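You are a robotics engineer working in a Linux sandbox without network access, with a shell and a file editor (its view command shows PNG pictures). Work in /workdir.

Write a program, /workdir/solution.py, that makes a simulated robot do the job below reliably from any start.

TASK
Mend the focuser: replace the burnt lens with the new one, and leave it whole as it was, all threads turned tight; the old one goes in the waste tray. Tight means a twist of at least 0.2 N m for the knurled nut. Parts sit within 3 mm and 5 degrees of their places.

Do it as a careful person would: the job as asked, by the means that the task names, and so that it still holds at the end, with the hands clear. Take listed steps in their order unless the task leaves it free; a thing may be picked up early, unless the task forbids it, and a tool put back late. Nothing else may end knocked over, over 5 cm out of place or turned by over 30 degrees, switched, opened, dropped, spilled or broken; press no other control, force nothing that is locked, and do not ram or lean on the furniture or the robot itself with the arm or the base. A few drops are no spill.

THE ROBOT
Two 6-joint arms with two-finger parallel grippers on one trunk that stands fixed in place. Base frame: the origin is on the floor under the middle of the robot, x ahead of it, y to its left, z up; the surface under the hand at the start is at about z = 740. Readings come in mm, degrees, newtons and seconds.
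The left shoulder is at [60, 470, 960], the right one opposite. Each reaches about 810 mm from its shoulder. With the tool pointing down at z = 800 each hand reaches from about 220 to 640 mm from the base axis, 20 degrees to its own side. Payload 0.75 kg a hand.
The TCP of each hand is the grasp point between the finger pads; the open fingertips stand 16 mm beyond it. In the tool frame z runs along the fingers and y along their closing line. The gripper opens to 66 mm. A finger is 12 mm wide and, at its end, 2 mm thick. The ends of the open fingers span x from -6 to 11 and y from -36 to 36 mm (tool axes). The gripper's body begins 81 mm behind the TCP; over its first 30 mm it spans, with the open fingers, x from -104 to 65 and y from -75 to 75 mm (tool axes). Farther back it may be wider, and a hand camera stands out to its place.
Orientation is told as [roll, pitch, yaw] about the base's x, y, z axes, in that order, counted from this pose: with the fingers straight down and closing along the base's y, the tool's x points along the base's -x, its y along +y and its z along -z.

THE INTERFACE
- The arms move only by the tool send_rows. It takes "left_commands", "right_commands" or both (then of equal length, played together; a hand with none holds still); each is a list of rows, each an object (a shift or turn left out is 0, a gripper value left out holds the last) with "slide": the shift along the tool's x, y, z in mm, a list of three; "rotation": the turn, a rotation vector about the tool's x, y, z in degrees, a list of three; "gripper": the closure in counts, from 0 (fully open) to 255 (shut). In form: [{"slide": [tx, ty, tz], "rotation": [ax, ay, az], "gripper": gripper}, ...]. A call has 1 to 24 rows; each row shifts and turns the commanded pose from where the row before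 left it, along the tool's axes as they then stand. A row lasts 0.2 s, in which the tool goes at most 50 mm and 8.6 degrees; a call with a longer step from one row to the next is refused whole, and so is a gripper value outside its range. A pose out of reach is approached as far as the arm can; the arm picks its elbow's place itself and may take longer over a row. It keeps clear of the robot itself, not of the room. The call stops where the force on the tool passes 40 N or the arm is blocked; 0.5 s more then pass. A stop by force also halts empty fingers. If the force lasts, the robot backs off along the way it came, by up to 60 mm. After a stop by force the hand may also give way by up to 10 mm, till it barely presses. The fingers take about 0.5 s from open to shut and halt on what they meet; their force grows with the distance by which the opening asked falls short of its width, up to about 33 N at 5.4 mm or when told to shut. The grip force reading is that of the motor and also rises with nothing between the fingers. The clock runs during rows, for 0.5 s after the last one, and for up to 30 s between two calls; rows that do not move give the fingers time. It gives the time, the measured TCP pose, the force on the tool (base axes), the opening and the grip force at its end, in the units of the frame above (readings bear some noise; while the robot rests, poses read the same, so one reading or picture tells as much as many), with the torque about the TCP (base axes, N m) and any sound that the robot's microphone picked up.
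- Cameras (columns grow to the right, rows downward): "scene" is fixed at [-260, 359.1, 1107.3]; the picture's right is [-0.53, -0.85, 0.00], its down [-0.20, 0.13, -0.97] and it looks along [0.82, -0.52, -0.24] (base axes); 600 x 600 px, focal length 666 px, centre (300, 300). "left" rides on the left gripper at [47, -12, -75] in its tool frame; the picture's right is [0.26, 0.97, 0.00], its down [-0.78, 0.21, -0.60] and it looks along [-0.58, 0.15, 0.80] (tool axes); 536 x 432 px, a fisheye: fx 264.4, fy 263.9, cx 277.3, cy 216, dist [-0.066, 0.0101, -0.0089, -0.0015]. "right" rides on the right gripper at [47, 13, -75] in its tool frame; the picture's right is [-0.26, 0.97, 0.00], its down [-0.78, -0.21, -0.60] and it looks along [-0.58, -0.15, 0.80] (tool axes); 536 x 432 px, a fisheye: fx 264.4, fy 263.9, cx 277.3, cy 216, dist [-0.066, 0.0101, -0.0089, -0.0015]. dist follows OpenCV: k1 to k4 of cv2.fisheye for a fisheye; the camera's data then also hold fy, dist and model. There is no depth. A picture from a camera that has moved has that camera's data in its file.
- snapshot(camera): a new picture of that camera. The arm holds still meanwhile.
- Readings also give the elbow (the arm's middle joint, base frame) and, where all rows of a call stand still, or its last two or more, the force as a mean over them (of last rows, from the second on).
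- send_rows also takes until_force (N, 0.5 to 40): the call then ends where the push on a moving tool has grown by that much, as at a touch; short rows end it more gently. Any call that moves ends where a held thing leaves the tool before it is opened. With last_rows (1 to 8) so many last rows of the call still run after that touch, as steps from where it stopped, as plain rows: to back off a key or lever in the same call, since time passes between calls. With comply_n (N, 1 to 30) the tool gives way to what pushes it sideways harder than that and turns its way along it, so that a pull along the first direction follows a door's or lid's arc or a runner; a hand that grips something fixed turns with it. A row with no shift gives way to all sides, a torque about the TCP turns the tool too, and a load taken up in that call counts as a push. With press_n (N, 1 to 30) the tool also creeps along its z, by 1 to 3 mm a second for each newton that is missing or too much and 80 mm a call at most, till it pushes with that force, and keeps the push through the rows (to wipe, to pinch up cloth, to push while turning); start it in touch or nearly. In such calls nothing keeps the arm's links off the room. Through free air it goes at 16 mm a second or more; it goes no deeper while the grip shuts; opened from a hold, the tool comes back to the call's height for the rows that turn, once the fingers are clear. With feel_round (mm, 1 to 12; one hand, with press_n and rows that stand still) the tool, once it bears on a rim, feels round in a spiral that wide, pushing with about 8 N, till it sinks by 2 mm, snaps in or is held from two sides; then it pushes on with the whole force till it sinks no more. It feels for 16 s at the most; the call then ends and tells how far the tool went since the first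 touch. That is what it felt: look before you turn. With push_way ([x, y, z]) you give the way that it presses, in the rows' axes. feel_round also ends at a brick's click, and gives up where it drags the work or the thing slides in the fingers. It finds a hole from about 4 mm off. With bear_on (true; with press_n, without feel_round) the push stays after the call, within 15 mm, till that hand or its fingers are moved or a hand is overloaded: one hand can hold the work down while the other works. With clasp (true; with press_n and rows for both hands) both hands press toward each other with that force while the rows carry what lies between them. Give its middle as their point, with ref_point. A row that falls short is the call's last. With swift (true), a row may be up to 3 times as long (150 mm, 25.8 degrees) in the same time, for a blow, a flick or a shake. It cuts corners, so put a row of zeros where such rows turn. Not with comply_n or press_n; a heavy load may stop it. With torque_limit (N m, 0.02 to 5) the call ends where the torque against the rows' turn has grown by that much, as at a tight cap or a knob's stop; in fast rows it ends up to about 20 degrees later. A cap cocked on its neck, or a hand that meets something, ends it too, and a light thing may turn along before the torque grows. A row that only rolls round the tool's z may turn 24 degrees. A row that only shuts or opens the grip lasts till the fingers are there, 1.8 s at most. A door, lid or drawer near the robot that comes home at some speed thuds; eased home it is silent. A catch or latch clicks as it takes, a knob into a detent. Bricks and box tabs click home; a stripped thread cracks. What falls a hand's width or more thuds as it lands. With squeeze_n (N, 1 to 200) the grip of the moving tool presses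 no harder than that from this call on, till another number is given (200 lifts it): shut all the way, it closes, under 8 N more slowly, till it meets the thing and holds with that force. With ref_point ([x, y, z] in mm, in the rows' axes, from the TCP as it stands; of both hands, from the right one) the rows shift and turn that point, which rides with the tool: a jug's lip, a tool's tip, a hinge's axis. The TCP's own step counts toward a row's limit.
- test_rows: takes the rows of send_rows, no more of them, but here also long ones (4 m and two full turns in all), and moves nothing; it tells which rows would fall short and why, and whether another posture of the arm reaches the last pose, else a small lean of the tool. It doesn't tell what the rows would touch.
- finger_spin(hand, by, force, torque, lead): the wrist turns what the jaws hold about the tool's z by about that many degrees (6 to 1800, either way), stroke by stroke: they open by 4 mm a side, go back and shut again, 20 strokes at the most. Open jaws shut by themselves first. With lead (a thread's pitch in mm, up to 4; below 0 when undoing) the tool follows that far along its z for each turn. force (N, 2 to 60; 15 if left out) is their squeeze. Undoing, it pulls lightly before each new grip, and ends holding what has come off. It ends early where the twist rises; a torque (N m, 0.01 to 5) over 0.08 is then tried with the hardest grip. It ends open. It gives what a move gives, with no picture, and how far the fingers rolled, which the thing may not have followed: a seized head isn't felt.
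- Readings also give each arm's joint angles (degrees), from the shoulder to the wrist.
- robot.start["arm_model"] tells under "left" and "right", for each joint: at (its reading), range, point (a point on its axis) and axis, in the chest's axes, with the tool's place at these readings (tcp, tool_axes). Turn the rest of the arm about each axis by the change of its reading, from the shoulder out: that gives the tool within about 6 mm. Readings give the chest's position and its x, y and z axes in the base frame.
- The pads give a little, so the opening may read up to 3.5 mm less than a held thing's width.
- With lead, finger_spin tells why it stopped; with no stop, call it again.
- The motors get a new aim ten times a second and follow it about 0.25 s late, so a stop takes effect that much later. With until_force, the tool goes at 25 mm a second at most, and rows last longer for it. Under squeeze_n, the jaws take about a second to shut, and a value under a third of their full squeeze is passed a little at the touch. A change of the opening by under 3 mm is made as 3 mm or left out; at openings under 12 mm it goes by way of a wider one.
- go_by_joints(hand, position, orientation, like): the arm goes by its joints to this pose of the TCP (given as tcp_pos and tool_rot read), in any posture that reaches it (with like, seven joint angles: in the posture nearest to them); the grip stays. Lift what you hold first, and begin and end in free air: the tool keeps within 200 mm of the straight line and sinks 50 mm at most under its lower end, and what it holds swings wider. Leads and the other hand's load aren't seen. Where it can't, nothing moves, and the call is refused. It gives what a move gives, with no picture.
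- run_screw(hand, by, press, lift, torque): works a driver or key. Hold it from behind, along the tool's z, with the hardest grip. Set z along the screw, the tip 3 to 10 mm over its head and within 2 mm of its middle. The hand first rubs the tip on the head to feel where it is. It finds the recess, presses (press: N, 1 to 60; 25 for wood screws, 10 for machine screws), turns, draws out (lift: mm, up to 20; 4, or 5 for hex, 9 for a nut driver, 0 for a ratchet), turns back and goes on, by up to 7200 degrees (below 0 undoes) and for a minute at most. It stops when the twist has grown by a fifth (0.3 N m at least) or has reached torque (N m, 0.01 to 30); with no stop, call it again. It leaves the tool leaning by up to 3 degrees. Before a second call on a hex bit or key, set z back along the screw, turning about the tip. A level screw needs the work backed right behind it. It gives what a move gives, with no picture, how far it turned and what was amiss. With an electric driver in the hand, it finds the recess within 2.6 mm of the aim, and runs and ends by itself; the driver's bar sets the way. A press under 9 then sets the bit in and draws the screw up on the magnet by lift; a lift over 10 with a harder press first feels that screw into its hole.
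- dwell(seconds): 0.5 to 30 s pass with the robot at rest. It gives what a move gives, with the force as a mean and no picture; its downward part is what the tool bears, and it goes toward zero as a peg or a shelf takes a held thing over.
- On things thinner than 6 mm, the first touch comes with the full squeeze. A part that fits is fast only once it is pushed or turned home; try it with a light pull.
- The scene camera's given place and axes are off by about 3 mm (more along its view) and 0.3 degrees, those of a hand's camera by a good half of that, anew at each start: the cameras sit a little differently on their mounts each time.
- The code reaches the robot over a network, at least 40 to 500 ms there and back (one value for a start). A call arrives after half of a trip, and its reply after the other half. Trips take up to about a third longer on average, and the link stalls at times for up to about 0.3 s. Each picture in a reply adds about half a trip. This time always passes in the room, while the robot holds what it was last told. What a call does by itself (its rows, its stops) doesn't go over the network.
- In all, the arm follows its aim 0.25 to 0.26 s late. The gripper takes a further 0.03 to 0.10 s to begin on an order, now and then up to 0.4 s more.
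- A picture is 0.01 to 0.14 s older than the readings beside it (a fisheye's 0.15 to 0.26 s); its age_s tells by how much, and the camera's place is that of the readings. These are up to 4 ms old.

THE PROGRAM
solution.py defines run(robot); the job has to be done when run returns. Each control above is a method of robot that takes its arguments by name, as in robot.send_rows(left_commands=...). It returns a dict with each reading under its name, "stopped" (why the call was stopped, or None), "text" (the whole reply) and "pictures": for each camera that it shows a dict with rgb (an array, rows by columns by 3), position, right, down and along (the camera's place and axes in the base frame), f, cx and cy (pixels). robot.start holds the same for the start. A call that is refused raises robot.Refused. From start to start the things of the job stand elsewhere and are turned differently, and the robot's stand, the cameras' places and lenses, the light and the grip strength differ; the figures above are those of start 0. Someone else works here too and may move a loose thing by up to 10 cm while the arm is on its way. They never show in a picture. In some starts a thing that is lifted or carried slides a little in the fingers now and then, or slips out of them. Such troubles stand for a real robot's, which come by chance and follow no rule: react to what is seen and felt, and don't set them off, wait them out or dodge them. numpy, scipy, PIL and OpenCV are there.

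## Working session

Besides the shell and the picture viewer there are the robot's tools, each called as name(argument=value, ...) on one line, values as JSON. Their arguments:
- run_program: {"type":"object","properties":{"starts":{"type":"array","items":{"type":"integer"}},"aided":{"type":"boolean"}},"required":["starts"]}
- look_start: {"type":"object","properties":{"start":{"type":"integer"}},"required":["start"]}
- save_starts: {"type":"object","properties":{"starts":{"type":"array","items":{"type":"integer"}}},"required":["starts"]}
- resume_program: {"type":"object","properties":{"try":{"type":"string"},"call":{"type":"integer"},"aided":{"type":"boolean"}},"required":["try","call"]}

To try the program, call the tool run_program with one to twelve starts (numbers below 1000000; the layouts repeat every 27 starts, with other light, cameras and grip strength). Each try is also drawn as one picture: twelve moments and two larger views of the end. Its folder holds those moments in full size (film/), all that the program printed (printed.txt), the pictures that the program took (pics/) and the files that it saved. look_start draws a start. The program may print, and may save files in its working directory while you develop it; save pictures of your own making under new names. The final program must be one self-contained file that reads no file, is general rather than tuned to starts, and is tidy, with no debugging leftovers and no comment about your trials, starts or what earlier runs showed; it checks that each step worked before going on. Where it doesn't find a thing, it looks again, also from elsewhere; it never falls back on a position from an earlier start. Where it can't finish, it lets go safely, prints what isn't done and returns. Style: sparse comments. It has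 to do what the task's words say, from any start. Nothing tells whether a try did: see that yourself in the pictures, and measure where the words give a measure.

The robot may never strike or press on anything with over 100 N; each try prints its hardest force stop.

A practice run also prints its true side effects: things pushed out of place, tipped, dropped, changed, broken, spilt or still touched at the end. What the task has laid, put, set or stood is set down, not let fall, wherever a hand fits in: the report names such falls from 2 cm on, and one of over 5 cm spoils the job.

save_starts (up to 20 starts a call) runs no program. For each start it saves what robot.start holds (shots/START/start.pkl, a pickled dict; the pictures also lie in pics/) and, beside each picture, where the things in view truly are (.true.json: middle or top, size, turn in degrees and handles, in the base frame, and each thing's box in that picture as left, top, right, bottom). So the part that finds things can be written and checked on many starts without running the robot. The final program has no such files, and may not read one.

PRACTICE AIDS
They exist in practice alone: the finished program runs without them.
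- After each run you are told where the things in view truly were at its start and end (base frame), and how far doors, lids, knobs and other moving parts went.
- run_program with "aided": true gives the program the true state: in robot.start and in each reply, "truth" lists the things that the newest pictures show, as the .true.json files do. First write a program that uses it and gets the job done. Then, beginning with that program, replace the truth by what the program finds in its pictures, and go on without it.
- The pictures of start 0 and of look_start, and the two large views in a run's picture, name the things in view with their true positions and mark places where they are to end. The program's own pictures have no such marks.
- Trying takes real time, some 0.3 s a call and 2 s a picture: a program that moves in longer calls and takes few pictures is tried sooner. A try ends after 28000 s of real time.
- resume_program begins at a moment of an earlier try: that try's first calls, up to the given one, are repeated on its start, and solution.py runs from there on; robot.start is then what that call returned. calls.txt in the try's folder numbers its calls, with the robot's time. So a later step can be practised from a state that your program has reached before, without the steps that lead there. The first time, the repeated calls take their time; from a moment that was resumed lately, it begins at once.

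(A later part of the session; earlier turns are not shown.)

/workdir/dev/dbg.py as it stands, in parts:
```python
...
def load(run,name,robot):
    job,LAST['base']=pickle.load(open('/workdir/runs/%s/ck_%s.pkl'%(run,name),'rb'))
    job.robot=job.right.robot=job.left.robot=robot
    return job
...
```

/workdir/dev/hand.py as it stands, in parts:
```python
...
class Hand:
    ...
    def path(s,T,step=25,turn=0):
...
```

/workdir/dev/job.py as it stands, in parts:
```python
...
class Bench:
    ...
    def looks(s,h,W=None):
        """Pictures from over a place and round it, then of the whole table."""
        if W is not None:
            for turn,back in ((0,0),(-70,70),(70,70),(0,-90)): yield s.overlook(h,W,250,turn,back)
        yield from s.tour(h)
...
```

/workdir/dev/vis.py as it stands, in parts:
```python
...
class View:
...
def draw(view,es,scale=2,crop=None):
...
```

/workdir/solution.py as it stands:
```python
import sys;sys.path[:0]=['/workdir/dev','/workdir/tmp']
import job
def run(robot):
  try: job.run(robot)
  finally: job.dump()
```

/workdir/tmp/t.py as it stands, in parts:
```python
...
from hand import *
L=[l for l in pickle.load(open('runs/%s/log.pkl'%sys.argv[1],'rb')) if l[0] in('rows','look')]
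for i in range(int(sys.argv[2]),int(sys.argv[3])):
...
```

View /workdir/tmp/a.png

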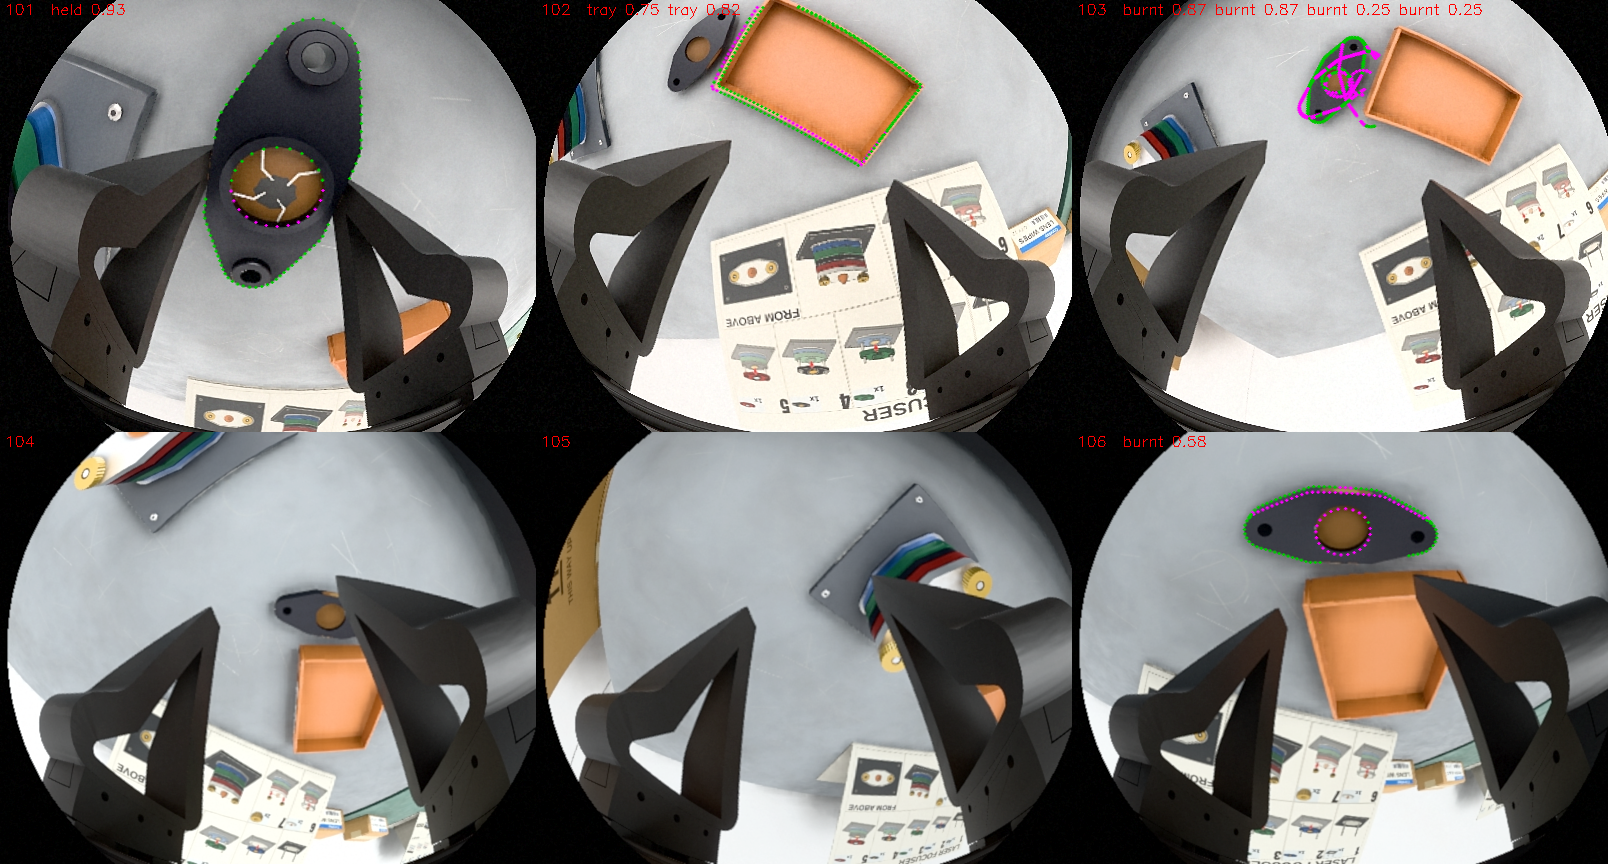

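```bash
cd /workdir; for r in 022 024 027 028; do d=$(ls -d runs/${r}_* | head -1); echo "#### $r"; sed -n 2,40p $d/solution.py | cut -c1-220; for d in runs/${r}_*; do echo "== $d"; cut -c1-170 $d/printed.txt | head -24; done; done
```

```text
#### 022
from common import *
def run(robot):
  try:
    j,h,W=begin(robot)
    for x in (-46,-30,-15,0,15):
        b=poke(j,h,app(W,[x,0,12 if x==-30 else 16]))
        if b: break
    print('press at',x,b[2]); G=b[1]; h.grip(0); j.travel(h,raised(G,30)); h.look(); h.move(raised(G,10),step=6); h.settle(raised(G,8),1,3,1)
    lag=h.lag.copy(); lag[1]=h.trail[1,1]
    for z in np.arange(4,-30,-3.):
        d=h.play([h.ik(h.untrue(raised(G,z)),h.q)+lag],still=1)
        print(z,h.error(G)[0],h.force,*rel())
        if d['stopped'] or h.force[2]>33: break
    h.look(); h.move(raised(G,40),step=10,still=3); print('after',*rel()); h.look()
  finally: dump()
== runs/022_start0
begin S [530, -252, 805] -89 5 L [ 77. -39.] [740, 764] 46 10
press at -46 (30, 0, 0)
4.0 [ 0.85 -0.49 -2.41] [-1.  -0.1  1.6] S [530, -252, 805] -89 5 L [ 77. -39.] [740, 764] 46 10
1.0 [ 0.95 -0.69  0.89] [-0.8 -0.6  2.4] S [530, -252, 805] -89 5 L [ 77. -39.] [740, 764] 46 10
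-2.0 [ 1.35 -0.49  4.19] [-1.6 -0.7  1.9] S [530, -252, 805] -89 5 L [ 77. -39.] [740, 764] 46 10
-5.0 [ 0.85 -0.59  7.09] [-2.1 -1.3  3.4] S [530, -252, 805] -89 5 L [ 77. -39.] [740, 763] 47 8
-8.0 [ 0.25 -0.89  7.99] [-1.  -0.7  3.7] S [529, -251, 805] -89 5 L [ 78. -37.] [739, 765] 47 8
-11.0 [-0.55 -1.29  8.59] [-1.3 -0.6  9.8] S [528, -250, 805] -89 6 L [ 78. -36.] [738, 766] 47 8
-14.0 [-1.45 -1.99  8.59] [-2.  -1.4 13.1] S [529, -249, 805] -89 6 L [ 78. -37.] [738, 766] 47 8
-17.0 [-2.25 -2.89  9.09] [-4.5 -2.  17.8] S [530, -248, 805] -89 6 L [ 79. -37.] [738, 766] 47 8
-20.0 [-3.15 -3.59  9.09] [-4.8 -1.  23.6] S [530, -247, 805] -89 6 L [ 79. -36.] [738, 766] 47 9
-23.0 [-4.05 -4.49  9.09] [-6.  -1.5 28.1] S [531, -246, 805] -89 6 L [ 79. -36.] [738, 766] 47 8
-26.0 [-5.35 -5.19  9.09] [-7.2 -0.9 26.7] S [532, -245, 805] -89 6 L [ 79. -35.] [738, 766] 47 8
-29.0 [-6.15 -5.89  9.29] [-7.7 -3.1 31.6] S [533, -244, 805] -88 6 L [ 79. -37.] [738, 766] 47 8
after S [537, -245, 805] -88 5 L [ 78. -40.] [740, 764] 47 10
== runs/022_start17
begin S [517, -183, 797] -23 0 L [86. 29.] [739, 761] -45 5
press at -46 (240, 0, -10)
4.0 [-0.84 -0.48 -2.74] [5.6 5.1 0.5] S [517, -183, 797] -23 0 L [86. 29.] [739, 761] -45 5
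1.0 [-1.14 -0.68 -2.54] [-5.6 -3.   1.2] S [517, -183, 797] -23 0 L [86. 29.] [739, 761] -45 5
-2.0 [-1.64 -0.98 -2.44] [-6.  -3.1  1.7] S [517, -183, 797] -23 0 L [86. 29.] [739, 761] -45 5
-5.0 [-1.24 -0.68  1.66] [-9.  -4.9  2.5] S [517, -183, 797] -23 0 L [86. 29.] [739, 761] -45 5
-8.0 [-2.44 -1.38  3.66] [-4.2 -1.9  1.4] S [517, -183, 797] -23 0 L [86. 29.] [739, 761] -45 5
-11.0 [-4.54 -1.38  3.26] [-6.8 -6.   2.9] S [514, -183, 799] -24 2 L [89. 31.] [740, 761] -47 6
-14.0 [-2.64 -3.48  5.06] [-5.2 -3.8  1.8] S [514, -184, 799] -25 1 L [89. 33.] [739, 764] -48 6
-17.0 [-5.64 -3.88  4.66] [-0.2  2.4 16.8] S [510, -189, 800] -22 3 L [89. 35.] [739, 763] -49 6
-20.0 [-6.64 -4.48  3.96] [ 6.6  4.8 -0.2] S [508, -191, 799] -20 2 L [89. 36.] [739, 763] -48 6
after S [508, -188, 798] -19 2 L [89. 35.] [739, 764] -48 5
== runs/022_start21
begin S [535, -231, 800] -74 3 L [ 53. -57.] [740, 769] -30 6
press at -30 (30, 20, 0)
4.0 [-0.46  0.52 -4.21] [1.2 0.  2.5] S [535, -231, 800] -74 3 L [ 53. -57.] [740, 769] -30 6
1.0 [-2.16  1.32 -3.51] [-0.5 -0.7  0.3] S [537, -230, 801] -74 4 L [ 53. -59.] [739, 771] -30 7
after S [537, -229, 800] -75 4 L [ 54. -58.] [739, 770] -29 7
== runs/022_start25
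begin S [408, -119, 799] -63 3 L [67. 35.] [739, 767] -11 6
press at -46 (0, -20, 0)
4.0 [1.39 0.38 0.19] [ 0.5 -0.3  1.6] S [408, -119, 799] -63 3 L [67. 35.] [739, 767] -11 6
1.0 [1.39 0.48 3.49] [-1.   0.1  2.7] S [408, -119, 799] -63 3 L [67. 35.] [739, 767] -11 6
-2.0 [1.49 0.28 6.09] [-0.1 -0.3  1.5] S [408, -119, 799] -63 3 L [67. 35.] [739, 767] -11 6
-5.0 [ 3.19 -0.62  5.29] [-2.  -1.1 10.4] S [404, -119, 800] -63 4 L [69. 38.] [738, 766] -10 8
-8.0 [ 4.89 -2.12  5.29] [-9.4 -6.  20.5] S [400, -118, 800] -63 4 L [69. 39.] [738, 766] -9 8
-11.0 [ 5.89 -3.92  5.29] [-9.8 -5.5 22. ] S [397, -118, 800] -62 4 L [70. 40.] [738, 766] -9 8
-14.0 [ 6.09 -4.92  5.29] [-17.1  -9.8  19.4] S [396, -117, 800] -61 4 L [72. 40.] [738, 766] -9 8
-17.0 [ 5.59 -6.52  5.39] [-18.5 -11.5  22.6] S [396, -116, 800] -61 4 L [71. 42.] [738, 766] -9 8
-20.0 [ 6.69 -8.72  5.69] [-17.2 -10.4  26.9] S [394, -116, 800] -60 4 L [72. 44.] [738, 766] -8 8
-23.0 [  8.39 -11.12   5.69] [-10.6  -1.7  27.8] S [392, -114, 800] -58 4 L [73. 44.] [738, 766] -9 8
-26.0 [  9.49 -13.32   5.79] [-9.6 -1.1 31.9] S [390, -113, 800] -57 4 L [74. 46.] [738, 767] -8 8
-29.0 [ 10.59 -15.92   5.69] [-8.9  0.4 34.4] S [388, -112, 800] -56 4 L [75. 46.] [738, 767] -8 8
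after S [389, -111, 797] -55 0 L [75. 45.] [739, 763] -9 6
== runs/022_start5
begin S [545, -122, 801] -77 3 L [ 56. -40.] [739, 772] -37 8
press at -15 (30, 20, 0)
4.0 [-2.1  -0.93 -5.05] [1.1 1.6 2.3] S [545, -122, 801] -77 3 L [ 56. -40.] [739, 772] -37 8
1.0 [-2.1  -0.13 -2.25] [1.2 1.4 3.7] S [545, -122, 801] -77 3 L [ 56. -40.] [739, 772] -37 8
-2.0 [-1.7  -0.03  0.65] [0.7 0.8 1.9] S [546, -122, 802] -77 4 L [ 55. -40.] [740, 770] -37 7
-5.0 [-2.1  -0.13  1.15] [-1.7 -1.5  5.2] S [546, -121, 802] -77 4 L [ 57. -40.] [740, 769] -37 6
-8.0 [-2.6   0.57  4.45] [-1.2 -1.1  5.3] S [545, -125, 802] -76 2 L [ 52. -39.] [740, 762] -37 3
-11.0 [-2.5   0.77  6.85] [-2.3 -1.9  7.3] S [544, -127, 803] -76 4 L [ 51. -38.] [740, 756] -37 0
-14.0 [-3.2   0.47  6.95] [-4.  -3.8 10.6] S [544, -127, 803] -76 4 L [ 51. -38.] [740, 756] -37 0
-17.0 [-3.5   0.37  7.05] [-7.8 -5.1 14.2] S [544, -127, 803] -76 4 L [ 51. -38.] [740, 756] -37 0
-20.0 [-4.8  -0.13  7.05] [-7.2 -5.8 16.2] S [544, -127, 803] -76 4 L [ 51. -38.] [740, 756] -37 0
-23.0 [-5.3  -0.33  7.05] [-10.7  -7.8  19.7] S [544, -127, 803] -75 4 L [ 51. -38.] [740, 756] -38 0
-26.0 [-8.1   0.67  7.25] [-9.4 -7.9 21.1] S [544, -127, 803] -74 4 L [ 51. -37.] [740, 756] -37 0
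-29.0 [-9.2   0.97  7.25] [-13.4  -9.6  23. ] S [544, -127, 803] -73 4 L [ 50. -37.] [740, 756] -37 0
after S [545, -119, 802] -72 3 L [ 56. -40.] [739, 773] -38 8
== runs/022_start9
begin S [465, -44, 797] -138 0 L [100. -12.] [739, 763] 42 5
press at -46 (0, 10, 0)
4.0 [ 0.52 -0.67 -4.32] [1.6 2.  1.4] S [465, -44, 797] -138 0 L [100. -12.] [739, 763] 42 5
1.0 [ 0.92 -0.47 -0.92] [1.9 1.6 1.9] S [465, -44, 797] -138 0 L [100. -12.] [739, 763] 42 5
-2.0 [ 1.32 -0.07  1.68] [1.2 1.3 2.2] S [465, -44, 797] -138 0 L [100. -12.] [739, 763] 42 5
-5.0 [-0.08 -0.27  2.58] [ 2.8 -0.3 12.7] S [469, -44, 800] -138 2 L [101. -15.] [738, 765] 41 7
-8.0 [-1.98  0.23  1.58] [-1.2 -4.4 17.3] S [476, -41, 800] -135 2 L [105. -16.] [739, 763] 37 7
-11.0 [-3.98  0.43  1.08] [ 2.  -1.5 13.7] S [482, -38, 800] -132 3 L [107. -16.] [738, 764] 36 7
-14.0 [-4.68 -0.17  0.88] [-0.4 -5.3 14.5] S [483, -38, 800] -132 3 L [108. -17.] [738, 764] 36 7
-17.0 [-4.78 -0.37  1.38] [-3.2 -9.3 17.4] S [483, -38, 801] -132 3 L [109. -18.] [738, 763] 36 6
-20.0 [-4.88 -0.27  1.88] [ -5.7 -10.5  21.3] S [483, -37, 801] -132 3 L [110. -17.] [739, 763] 36 6
-23.0 [-4.98 -0.57  1.88] [ -6.8 -13.4  23.9] S [483, -37, 801] -132 3 L [110. -17.] [739, 763] 36 6
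-26.0 [-5.48 -1.37  1.88] [ -7.4 -12.   26. ] S [483, -37, 801] -132 3 L [110. -17.] [739, 763] 35 6
-29.0 [-6.08 -2.67  1.78] [ -8.1 -12.6  27.2] S [483, -37, 801] -132 3 L [109. -18.] [739, 763] 35 6
after S [488, -40, 805] -132 6 L [109. -24.] [740, 756] 39 0
#### 024
from common import *
def run(robot):
  try:
    j,h,W=begin(robot); j.wedged=True; g=j.left
    h.move(tool_at([420,-420,960],20)); two=left_hold(j)
    way=hook(j,h,W)
    if way is None: return
    P=h.pose; u=rz(way)[:,0]; R=h.pose[:3,:3]
    for k in range(14):
        d=h.send([dict(slide=(R.T@u*4).tolist())]*2+[{}],press_n=14,push_way=(R.T@[0,0,-1.]).tolist()); g.read(d)
        print(k,h.pose[:3,3]-P[:3,3],h.force,g.force,g.width,*rel())
        if d['stopped']: break
        if two and k<6: g.play([g.ik(pose(-u*5)@g.command,g.q)],still=0)
    h.look(); h.move(raised(h.pose,50),still=2); h.look()
    if two: g.relax(); g.grip(66)
    print('after',*rel())
  finally: dump()
== runs/024_start16
begin S [427, -105, 797] -12 0 L [91. 30.] [739, 759] -46 3
left (40, 0, 1)
left 47.4 S [427, -105, 797] -12 0 L [91. 30.] [739, 759] -47 3
way -14 -60 [ 0.25 -0.85 -0.45] [-0.13  0.44 -0.89] room 40.61041476245261 59.774009349528875
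met True 0.69 [ 0.78 -2.13 -3.67] [ 2.   1.2 -0.3] S [428, -104, 797] -11 0 L [90. 30.] [739, 761] -49 5
0 [ 3.8 -2.8  1.4] [ 5.2  2.9 -0.3] [ 0.5  1.1 -5.2] 47.7 S [426, -104, 797] -11 0 L [90. 30.] [739, 761] -49 5
after S [426, -103, 797] -11 0 L [91. 29.] [739, 760] -49 3
== runs/024_start25
begin S [408, -119, 799] -63 3 L [67. 35.] [739, 767] -11 6
left (30, 0, 1)
left 47.4 S [408, -119, 799] -63 3 L [68. 35.] [739, 767] -10 6
way -51 0 [ 0.56 -0.69 -0.45] [-0.29  0.35 -0.89] room 44.05910325934349 64.60255844496103
met True 0.78 [0.74 1.26 2.17] [-13.5  -9.6  19.6] S [399, -124, 801] -62 3 L [71. 42.] [738, 765] -7 7
0 [ 3.8 -1.3 -0.5] [-13.4  -5.6  17.7] [-3.2 -3.   2.2] 47.8 S [397, -125, 801] -61 3 L [73. 42.] [738, 764] -7 7
1 [4.2 2.4 0. ] [-8.4  1.9  6.5] [-6.5 -0.3  7.2] 48.1 S [394, -124, 800] -59 3 L [73. 44.] [738, 765] -7 7
2 [5.3 4.1 0.9] [-21.8   1.1  19.2] [  5.6 -18.3   3.5] 48.1 S [392, -120, 800] -59 4 L [75. 46.] [738, 767] -6 7
3 [8.  4.9 3.5] [-11.9   7.7   8.2] [  9.2 -17.4  -0.4] 48.1 S [392, -117, 800] -60 4 L [77. 49.] [738, 767] -5 8
4 [ 25.8 -25.5 -18.6] [-14.6  -5.7   9.9] [  7.  -11.2   1.8] 47.6 S [397, -109, 797] -60 0 L [79. 49.] [739, 763] -8 5
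5 [ 26.8 -25.5 -18.4] [-24.2  -5.6  17.9] [ 10.4 -15.3   0.6] 47.6 S [395, -106, 797] -60 0 L [79. 48.] [739, 763] -11 5
6 [ 31.7 -26.5 -18.4] [-18.8  -1.2  11.8] [  7.2 -12.3   2. ] 47.6 S [391, -103, 797] -61 0 L [79. 49.] [739, 763] -12 5
7 [ 35.7 -28.1 -18.6] [-24.4  -0.7  17.5] [  8.3 -12.8  -0.2] 47.6 S [390, -102, 797] -61 0 L [80. 49.] [739, 763] -13 5
8 [ 41.8 -32.1 -18.5] [-20.7   1.2  12.6] [ 4.8 -8.7  2.5] 47.6 S [389, -102, 797] -61 0 L [80. 49.] [739, 763] -14 5
9 [ 45.7 -34.3 -18.4] [-22.6   2.4  16.3] [ 5.3 -8.8  0.6] 47.6 S [389, -102, 797] -61 0 L [80. 49.] [739, 763] -14 5
10 [ 52.7 -40.1 -18.4] [-20.5   2.5  14.8] [ 5.2 -9.3  0.5] 47.6 S [389, -102, 797] -61 0 L [81. 49.] [739, 762] -21 5
11 [ 58.2 -44.2 -18.6] [-21.    2.6  15. ] [ 4.7 -7.4  0.3] 47.6 S [389, -102, 797] -61 0 L [81. 49.] [739, 762] -23 5
12 [ 63.6 -48.7 -18.7] [-21.1   4.5  14.8] [ 3.9 -7.1  0.6] 47.6 S [388, -102, 797] -61 0 L [81. 50.] [739, 762] -24 5
13 [ 69.7 -53.9 -18.7] [-24.4   3.1  17. ] [ 2.2 -7.1 -0.1] 47.6 S [387, -102, 798] -61 1 L [82. 51.] [739, 765] -25 6
after S [387, -102, 798] -61 1 L [82. 51.] [739, 765] -25 6
== runs/024_start5
begin S [545, -122, 801] -77 3 L [ 56. -40.] [739, 772] -37 8
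left (-50, 20, -1)
Traceback (most recent call last):
  File "solution.py", line 6, in run
    h.move(tool_at([420,-420,960],20)); two=left_hold(j)
                                            ~~~~~~~~~^^^
  File "/workdir/tmp/common.py", line 53, in left_hold
    h.move(raised(G,22)@pose([0,0,-8]),step=10,still=2); j.align(h,j.stand_solids(),j.stand); h.move(G,step=8); h.settle(G,1,2,1); print('left',h.grip(0),*rel())
                                                                                              ~~~~~~^^^^^^^^^^
  File "/workdir/dev/hand.py", line 109, in move
    if qs is None: raise Trouble('a place is out of reach')
                   ^^^^^^^^^^^^^^^^^^^^^^^^^^^^^^^^^^^^^^^^
hand.Trouble: a place is out of reach
#### 027
from common import *
def run(robot):
  try:
    j,h,W=begin(robot); j.wedged=True
    off=(app(j.stand,[0,0,57])-tr('service stand')[0]['centre'])*[1,1,0]; h.grip(0)
    for x,y in [(52,0),(28,12),(28,-12),(0,0),(0,20),(0,-20),(-28,0),(-50,0),(52,0),(0,0),(-28,0)]:
        W,top=track(j,off); p=app(W,[x,y,0]); p[2]=top+3
        b=poke(j,h,p)
        if not b: print(x,y,'-'); continue
        G=b[1]; j.travel(h,raised(G,15),TOP+70 if angle(G[:3,:3]@h.pose[:3,:3].T)<40 and gap(G,h.pose)<80 else TOP+165); h.move(G,step=6); R=h.pose[:3,:3]
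        d=h.send([{}]*20,press_n=18,push_way=(R.T@[0,0,-1.]).tolist()); a=short(); tip=app(h.pose,[3,0,TIP])-p; f=h.force
        h.move(raised(h.pose,22),step=8,still=2,free=False); h.look()
        print((x,y),'in' if (np.abs(app(inv(j.stand),p)[:2])<[85,60]).all() else 'out','z%.0f'%(tip[2]+p[2]-740),f.round(),'STOP' if d['stopped'] else '',a,'->',short())
  finally: dump()
== runs/027_start0
begin S [530, -252, 805] -89 5 L [ 77. -39.] [740, 764] 46 10
(52, 0) out z20 [-1.  0. 18.]  S z8 t5 L [ 77 -39] top23 y47 t8 -> S z8 t5 L [ 77 -39] top24 y47 t10
(28, 12) out z29 [-1.  0. 18.]  S z8 t5 L [ 77 -40] top23 y46 t8 -> S z8 t5 L [ 77 -40] top24 y46 t10
(28, -12) out z17 [-4.  0. 18.]  S z8 t5 L [ 77 -39] top23 y47 t8 -> S z8 t5 L [ 78 -38] top24 y47 t10
(0, 0) in z30 [-3.  1. 17.]  S z8 t5 L [ 77 -39] top23 y47 t8 -> S z8 t5 L [ 77 -39] top24 y47 t10
(0, 20) in z30 [-7.  0. 19.]  S z8 t5 L [ 77 -39] top23 y47 t8 -> S z8 t5 L [ 77 -39] top24 y47 t10
(0, -20) out z21 [-6. -2. 19.]  S z8 t5 L [ 77 -40] top23 y47 t8 -> S z8 t5 L [ 77 -40] top24 y47 t10
(-28, 0) out z28 [-4.  1. 19.]  S z8 t5 L [ 77 -38] top23 y48 t8 -> S z8 t5 L [ 77 -39] top24 y48 t10
(-50, 0) out z18 [-5. -2. 20.]  S z8 t6 L [ 78 -37] top26 y47 t8 -> S z8 t5 L [ 78 -39] top23 y48 t8
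(52, 0) out z-0 [-11.  -4.  19.]  S z8 t5 L [ 77 -39] top24 y47 t10 -> S z8 t5 L [ 79 -39] top23 y48 t9
(0, 0) in z30 [-4.  0. 19.]  S z8 t5 L [ 77 -40] top23 y47 t8 -> S z8 t5 L [ 79 -39] top24 y47 t10
(-28, 0) in z28 [-5. -0. 23.]  S z7 t5 L [ 78 -40] top23 y47 t8 -> S z8 t5 L [ 79 -40] top24 y48 t10
== runs/027_start16
begin S [427, -105, 797] -12 0 L [91. 30.] [739, 759] -46 3
(52, 0) out z20 [ 4.  3. -0.] STOP S z1 t1 L [91 30] top21 y-48 t6 -> S z0 t0 L [90 30] top20 y-48 t3
(28, 12) out z18 [6. 3. 1.] STOP S z3 t3 L [91 35] top22 y-51 t5 -> S z3 t3 L [91 35] top23 y-51 t5
(28, -12) out z15 [-2. -1.  0.] STOP S z2 t3 L [91 35] top22 y-51 t6 -> S z2 t2 L [91 34] top23 y-51 t6
(0, 0) out z19 [2. 1. 0.] STOP S z2 t2 L [90 36] top23 y-51 t6 -> S z2 t2 L [90 36] top23 y-51 t6
Traceback (most recent call last):
  File "solution.py", line 11, in run
    G=b[1]; j.travel(h,raised(G,15),TOP+70 if angle(G[:3,:3]@h.pose[:3,:3].T)<40 and gap(G,h.pose)<80 else TOP+165); h.move(G,step=6); R=h.pose[:3,:3]
            ~~~~~~~~^^^^^^^^^^^^^^^^^^^^^^^^^^^^^^^^^^^^^^^^^^^^^^^^^^^^^^^^^^^^^^^^^^^^^^^^^^^^^^^^^^^^^^^^^^^^^^^
  File "/workdir/dev/job.py", line 43, in travel
    if T[2,3]<high-5: h.move(s.within(h,raised(T,high-T[2,3])),step=40,still=0)
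                      ~~~~~~^^^^^^^^^^^^^^^^^^^^^^^^^^^^^^^^^^^^^^^^^^^^^^^^^^^
  File "/workdir/dev/hand.py", line 109, in move
    if qs is None: raise Trouble('a place is out of reach')
                   ^^^^^^^^^^^^^^^^^^^^^^^^^^^^^^^^^^^^^^^^
hand.Trouble: a place is out of reach
== runs/027_start21
begin S [535, -231, 800] -74 3 L [ 53. -57.] [740, 769] -30 6
(52, 0) out z17 [-5. -4. 20.]  S z6 t4 L [ 51 -52] top16 y-29 t0 -> S z5 t3 L [ 54 -57] top24 y-29 t4
(28, 12) in z13 [-5. -2. 21.]  S z6 t4 L [ 52 -53] top16 y-29 t0 -> S z5 t3 L [ 53 -56] top24 y-28 t4
(28, -12) out z12 [-9. -5. 19.]  S z6 t4 L [ 52 -53] top16 y-29 t0 -> S z4 t3 L [ 56 -57] top27 y-28 t6
(0, 0) in z17 [-6. -6. 19.]  S z6 t4 L [ 52 -55] top19 y-29 t2 -> S z3 t4 L [ 57 -57] top30 y-28 t7
(0, 20) in z17 [-12.  -5.  19.]  S z6 t4 L [ 52 -54] top19 y-28 t2 -> S z5 t3 L [ 54 -55] top22 y-28 t4
(0, -20) out z16 [-10.  -8.  20.]  S z6 t4 L [ 54 -53] top16 y-28 t0 -> S z3 t4 L [ 56 -59] top30 y-28 t7
(-28, 0) in z23 [-12.  -6.  21.]  S z3 t4 L [ 58 -57] top30 y-28 t7 -> S z3 t4 L [ 57 -58] top30 y-28 t7
(-50, 0) in z158 [2. 0. 3.]  S z2 t3 L [ 57 -56] top29 y-28 t6 -> S z2 t3 L [ 57 -56] top29 y-28 t6
(52, 0) out z74 [ 9. -3. 13.]  S z2 t3 L [ 58 -57] top28 y-28 t6 -> S z2 t3 L [ 57 -58] top28 y-29 t6
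(0, 0) in z117 [-5. -1. 21.]  S z2 t3 L [ 60 -57] top28 y-28 t6 -> S z2 t3 L [ 60 -57] top28 y-28 t6
(-28, 0) in z23 [-2. -1.  6.] STOP S z3 t4 L [ 60 -60] top31 y-29 t7 -> S z3 t4 L [ 60 -58] top30 y-29 t7
== runs/027_start25
begin S [408, -119, 799] -63 3 L [67. 35.] [739, 767] -11 6
(52, 0) out z-0 [-12.  -6.  27.]  S z3 t3 L [70 39] top27 y-9 t6 -> S z3 t3 L [69 40] top27 y-9 t7
(28, 12) out z12 [-6. -9. 23.]  S z9 t5 L [68 37] top16 y-8 t0 -> S z3 t3 L [73 45] top27 y-8 t6
(28, -12) out z17 [-3. -3.  3.] STOP S z3 t4 L [76 46] top27 y-8 t7 -> S z8 t10 L [76 53] top45 y-9 t16
(0, 0) in z28 [-8. -5. 21.]  S z7 t8 L [77 53] top25 y-8 t7 -> S z7 t8 L [77 53] top25 y-8 t7
(0, 20) out z29 [ 6. -0. 19.]  S z7 t8 L [77 53] top25 y-8 t7 -> S z7 t8 L [76 53] top24 y-8 t6
(0, -20) in z28 [-8. -2. 24.]  S z7 t8 L [77 52] top25 y-9 t7 -> S z7 t8 L [77 53] top23 y-9 t6
(-28, 0) in z29 [-4. -5. 19.]  S z7 t7 L [77 51] top25 y-9 t7 -> S z7 t8 L [77 52] top25 y-9 t7
(-50, 0) out z30 [-2. -1. 16.]  S z7 t7 L [76 53] top25 y-8 t7 -> S z7 t8 L [77 53] top25 y-9 t7
(52, 0) out z15 [-7. -4. 18.]  S z8 t9 L [74 54] top22 y-9 t7 -> S z7 t9 L [75 54] top24 y-9 t8
(0, 0) in z28 [-8. -7. 14.]  S z7 t8 L [76 53] top24 y-9 t7 -> S z7 t8 L [75 53] top23 y-9 t6
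(-28, 0) in z29 [-2. -1. 20.]  S z7 t7 L [76 52] top25 y-9 t7 -> S z7 t7 L [76 52] top25 y-9 t7
== runs/027_start5
begin S [545, -122, 801] -77 3 L [ 56. -40.] [739, 772] -37 8
(52, 0) out z15 [-7. -5. 18.]  S z6 t4 L [ 50 -38] top16 y-37 t0 -> S z5 t3 L [ 52 -38] top18 y-37 t1
(28, 12) in z13 [-7. -4. 22.]  S z6 t4 L [ 51 -36] top16 y-37 t0 -> S z5 t2 L [ 52 -38] top20 y-38 t2
(28, -12) out z13 [-11.  -8.  18.]  S z6 t4 L [ 51 -37] top16 y-37 t0 -> S z6 t4 L [ 51 -38] top16 y-37 t0
(0, 0) in z17 [ -1. -11.  21.]  S z6 t4 L [ 50 -38] top16 y-38 t0 -> S z6 t4 L [ 51 -38] top16 y-38 t0
(0, 20) in z16 [-13. -10.  20.]  S z6 t5 L [ 51 -38] top16 y-37 t0 -> S z5 t4 L [ 56 -42] top30 y-37 t7
(0, -20) in z16 [-16. -11.  20.]  S z6 t4 L [ 51 -40] top17 y-37 t1 -> S z6 t4 L [ 51 -37] top17 y-37 t0
-28 0 -
-50 0 -
(52, 0) out z15 [-12.  -9.  20.]  S z6 t5 L [ 52 -38] top16 y-36 t0 -> S z6 t4 L [ 52 -38] top16 y-36 t0
(0, 0) in z19 [-10.  -7.  19.]  S z6 t5 L [ 52 -37] top16 y-35 t0 -> S z6 t5 L [ 52 -37] top16 y-35 t0
-28 0 -
#### 028
from common import *
def run(robot):
  try:
    j,h,W=begin(robot); j.wedged=True
    W=boss_grip2(j,h,W); P=h.pose; u=unit(W[:3,0]*[1,1,0]); pivot=app(W,[-40,0,0]); lag=np.clip(h.lag,*h.trail); lag[1]=h.trail[0,1]
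    for a in (3,6,9,12,16,20,24,28,32):
        if h.width<8: break
        R=expm(np.cross(u,[0,0,1])*np.radians(a)); p=pivot+R@(P[:3,3]-pivot)
        T=pose(p+u*a*.3,expm(np.cross(u,[0,0,1])*np.radians(a*.5))@P[:3,:3])
        d=h.play([h.ik(h.untrue(T),h.q)+lag],still=1)
        print(a,(h.pose[:3,3]-P[:3,3]).round(),h.force.round(),h.width,short())
        if d['stopped']: break
    h.look(); robot.snapshot(camera='scene'); h.relax(); h.grip(32); h.move(raised(h.pose,50),still=2); h.look()
    print('after',short())
  finally: dump()
== runs/028_start0
begin S [530, -252, 805] -89 5 L [ 77. -39.] [740, 764] 46 10
grasp (0, 12, -10) [10. 20.] [[35.0, -0.0, 13.0], [65.0, 1.0, 5.0]]
met False 0.67 boss z 21.5 [ 0.91 -0.88 -0.62] grip 21.8 S z8 t5 L [ 77 -38] top23 y47 t8
3 [1. 0. 7.] [-0.  0.  0.] 0.0 S z8 t5 L [ 78 -40] top24 y46 t10
after S z8 t5 L [ 78 -40] top24 y46 t10
== runs/028_start15
begin S [496, -287, 797] -86 0 L [68. 65.] [739, 764] 11 6
grasp (0, 12, 0) [ 4. 37.] [[35.0, 0.0, 13.0], [65.0, -0.0, 4.0]]
met False 0.67 boss z 21.9 [ 1.09 -1.74 -3.68] grip 0.0 S z3 t3 L [70 68] top29 y7 t7
after S z3 t3 L [69 69] top30 y7 t8
== runs/028_start21
begin S [535, -231, 800] -74 3 L [ 53. -57.] [740, 769] -30 6
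grasp (0, 12, 0) [ 4. 25.] [[35.0, -0.0, 13.0], [65.0, 0.0, 3.0]]
met False 0.62 boss z 27.2 [ 0.02  0.24 -0.79] grip 23.2 S z4 t4 L [ 54 -58] top29 y-29 t6
3 [-0.  1.  2.] [ 4.  2. -9.] 23.0 S z3 t4 L [ 55 -57] top30 y-29 t7
6 [-3.  2.  2.] [  3.   4. -12.] 22.4 S z4 t4 L [ 55 -58] top30 y-29 t7
9 [-6.  4.  4.] [  2.   4. -16.] 22.1 S z4 t4 L [ 56 -58] top30 y-28 t7
12 [-7.  5.  6.] [  1.   5. -17.] 21.9 S z4 t5 L [ 55 -58] top33 y-28 t8
16 [-5.  6. 11.] [ -1.   2. -16.] 21.6 S z6 t7 L [ 56 -60] top39 y-28 t10
20 [-4.  8. 18.] [ -1.   0. -16.] 21.6 S z8 t10 L [ 55 -62] top47 y-27 t13
24 [-2.  9. 24.] [ -2.  -1. -14.] 21.6 S z10 t13 L [ 56 -63] top53 y-27 t15
28 [-1. 10. 31.] [ -5.  -2. -14.] 21.3 S z12 t16 L [ 56 -66] top62 y-27 t18
32 [ 1. 12. 38.] [ -5.  -5. -13.] 21.3 S z15 t20 L [ 55 -67] top70 y-26 t22
after S z3 t3 L [ 56 -57] top29 y-28 t6
== runs/028_start25
begin S [408, -119, 799] -63 3 L [67. 35.] [739, 767] -11 6
grasp (0, 12, 10) [ 9. 27.] [[35.0, 0.0, 13.0], [65.0, -1.0, 4.0]]
met False 0.86 boss z 19.6 [ 0.86 -0.16 -1.42] grip 0.0 S z3 t4 L [69 40] top26 y-9 t8
after S z3 t3 L [70 41] top27 y-8 t6
== runs/028_start5
begin S [545, -122, 801] -77 3 L [ 56. -40.] [739, 772] -37 8
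grasp (0, 18, 0) [ 6. 23.] [[35.0, 0.0, 13.0], [63.0, -0.0, -1.0]]
met False 0.67 boss z 27.4 [ 1.75  0.69 -1.65] grip 23.2 S z5 t3 L [ 54 -40] top28 y-37 t6
3 [ 0. -3.  5.] [-0. -2. -0.] 0.0 S z5 t2 L [ 54 -40] top26 y-37 t5
after S z5 t4 L [ 57 -41] top33 y-37 t8
```

```bash
cd /workdir; python3 - <<'E'
import sys;sys.path.insert(0,'/workdir/dev')
from hand import *
ims=[]
for run,n in (('028_start0',4),('028_start21',4),('028_start25',4),('028_start5',4),('028_start15',4),('024_start16',6)):
    L=pickle.load(open('runs/%s/log.pkl'%run,'rb')); looks=[l for l in L if l[0]=='look']
    im=draw(View(looks[n][3]),[],1.25,(60,10,480,330)).copy(); cv2.putText(im,run,(4,14),0,.5,(0,0,255),1); ims.append(im)
cv2.imwrite('tmp/a.png',np.vstack([np.hstack(ims[:3]),np.hstack(ims[3:])]))
E
cat shots/0/*/*scene*.true.json 2>/dev/null | head -60; ls shots/0 shots/0/*
```

```text
{"time_s": 0.0, "things": [{"name": "service stand", "centre": [530.0, -252.0, 805.0], "size": [170.0, 120.0, 114.0], "yaw": -89.0, "tilt": 5, "foot_top_z": [739.0, 871.0], "box": [298, 297, 429, 396]}, {"name": "collimator", "centre": [528.0, -254.0, 774.0], "size": [118.0, 48.0, 16.0], "yaw": -89.0, "tilt": 5, "foot_top_z": [761.0, 788.0], "box": [330, 346, 393, 372]}, {"name": "spacer block", "centre": [529.0, -253.0, 793.0], "size": [118.0, 48.0, 22.0], "yaw": -89.0, "tilt": 5, "foot_top_z": [776.0, 810.0], "box": [329, 333, 393, 362]}, {"name": "lens", "centre": [492.0, -330.0, 752.0], "size": [118.0, 48.0, 16.0], "yaw": -43.0, "tilt": 10, "foot_top_z": [740.0, 764.0], "box": [399, 353, 430, 386]}, {"name": "cover glass", "centre": [531.0, -250.0, 828.0], "size": [118.0, 48.0, 16.0], "yaw": -89.0, "tilt": 5, "foot_top_z": [814.0, 842.0], "box": [327, 313, 391, 338]}, {"name": "nozzle plate", "centre":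 [532.0, -248.0, 852.0], "size": [118.0, 48.0, 31.0], "yaw": -89.0, "tilt": 5, "foot_top_z": [830.0, 873.0], "box": [326, 299, 391, 328]}, {"name": "knurled nut", "centre": [531.0, -202.0, 851.0], "size": [25.0, 25.0, 14.0], "yaw": -89.0, "tilt": 5, "foot_top_z": [843.0, 860.0], "box": [326, 307, 343, 320]}, {"name": "knurled nut", "centre": [533.0, -293.0, 859.0], "size": [25.0, 25.0, 14.0], "yaw": -89.0, "tilt": 5, "foot_top_z": [850.0, 867.0], "box": [373, 295, 390, 307]}, {"name": "burnt lens", "centre": [530.0, -251.0, 812.0], "size": [118.0, 48.0, 16.0], "yaw": -89.0, "tilt": 5, "foot_top_z": [798.0, 826.0], "box": [328, 323, 392, 349]}, {"name": "waste tray", "top": [397.0, 6.0, 744.0], "size": [178.0, 108.0], "yaw": 107.0}, {"name": "waste tray", "centre": [397.0, 6.0, 755.0], "size": [190.0, 120.0, 30.0], "yaw": 107.0, "tilt": 0, "foot_top_z": [740.0, 770.0], "box": [164, 392, 344, 490]}, {"name": "cylinder barrel", "centre": [245.0, 290.0, 765.0], "size": [32.0, 32.0, 50.0], "yaw": -81.0, "tilt": 0, "foot_top_z": [740.0, 790.0], "box": [15, 539, 53, 553]}]}shots/0/start.pkl

shots/0:
pics
start.pkl

shots/0/pics:
000_left.json
000_left.png
000_left.true.json
000_right.json
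000_right.png
000_right.true.json
000_scene.json
000_scene.png
000_scene.true.json
```

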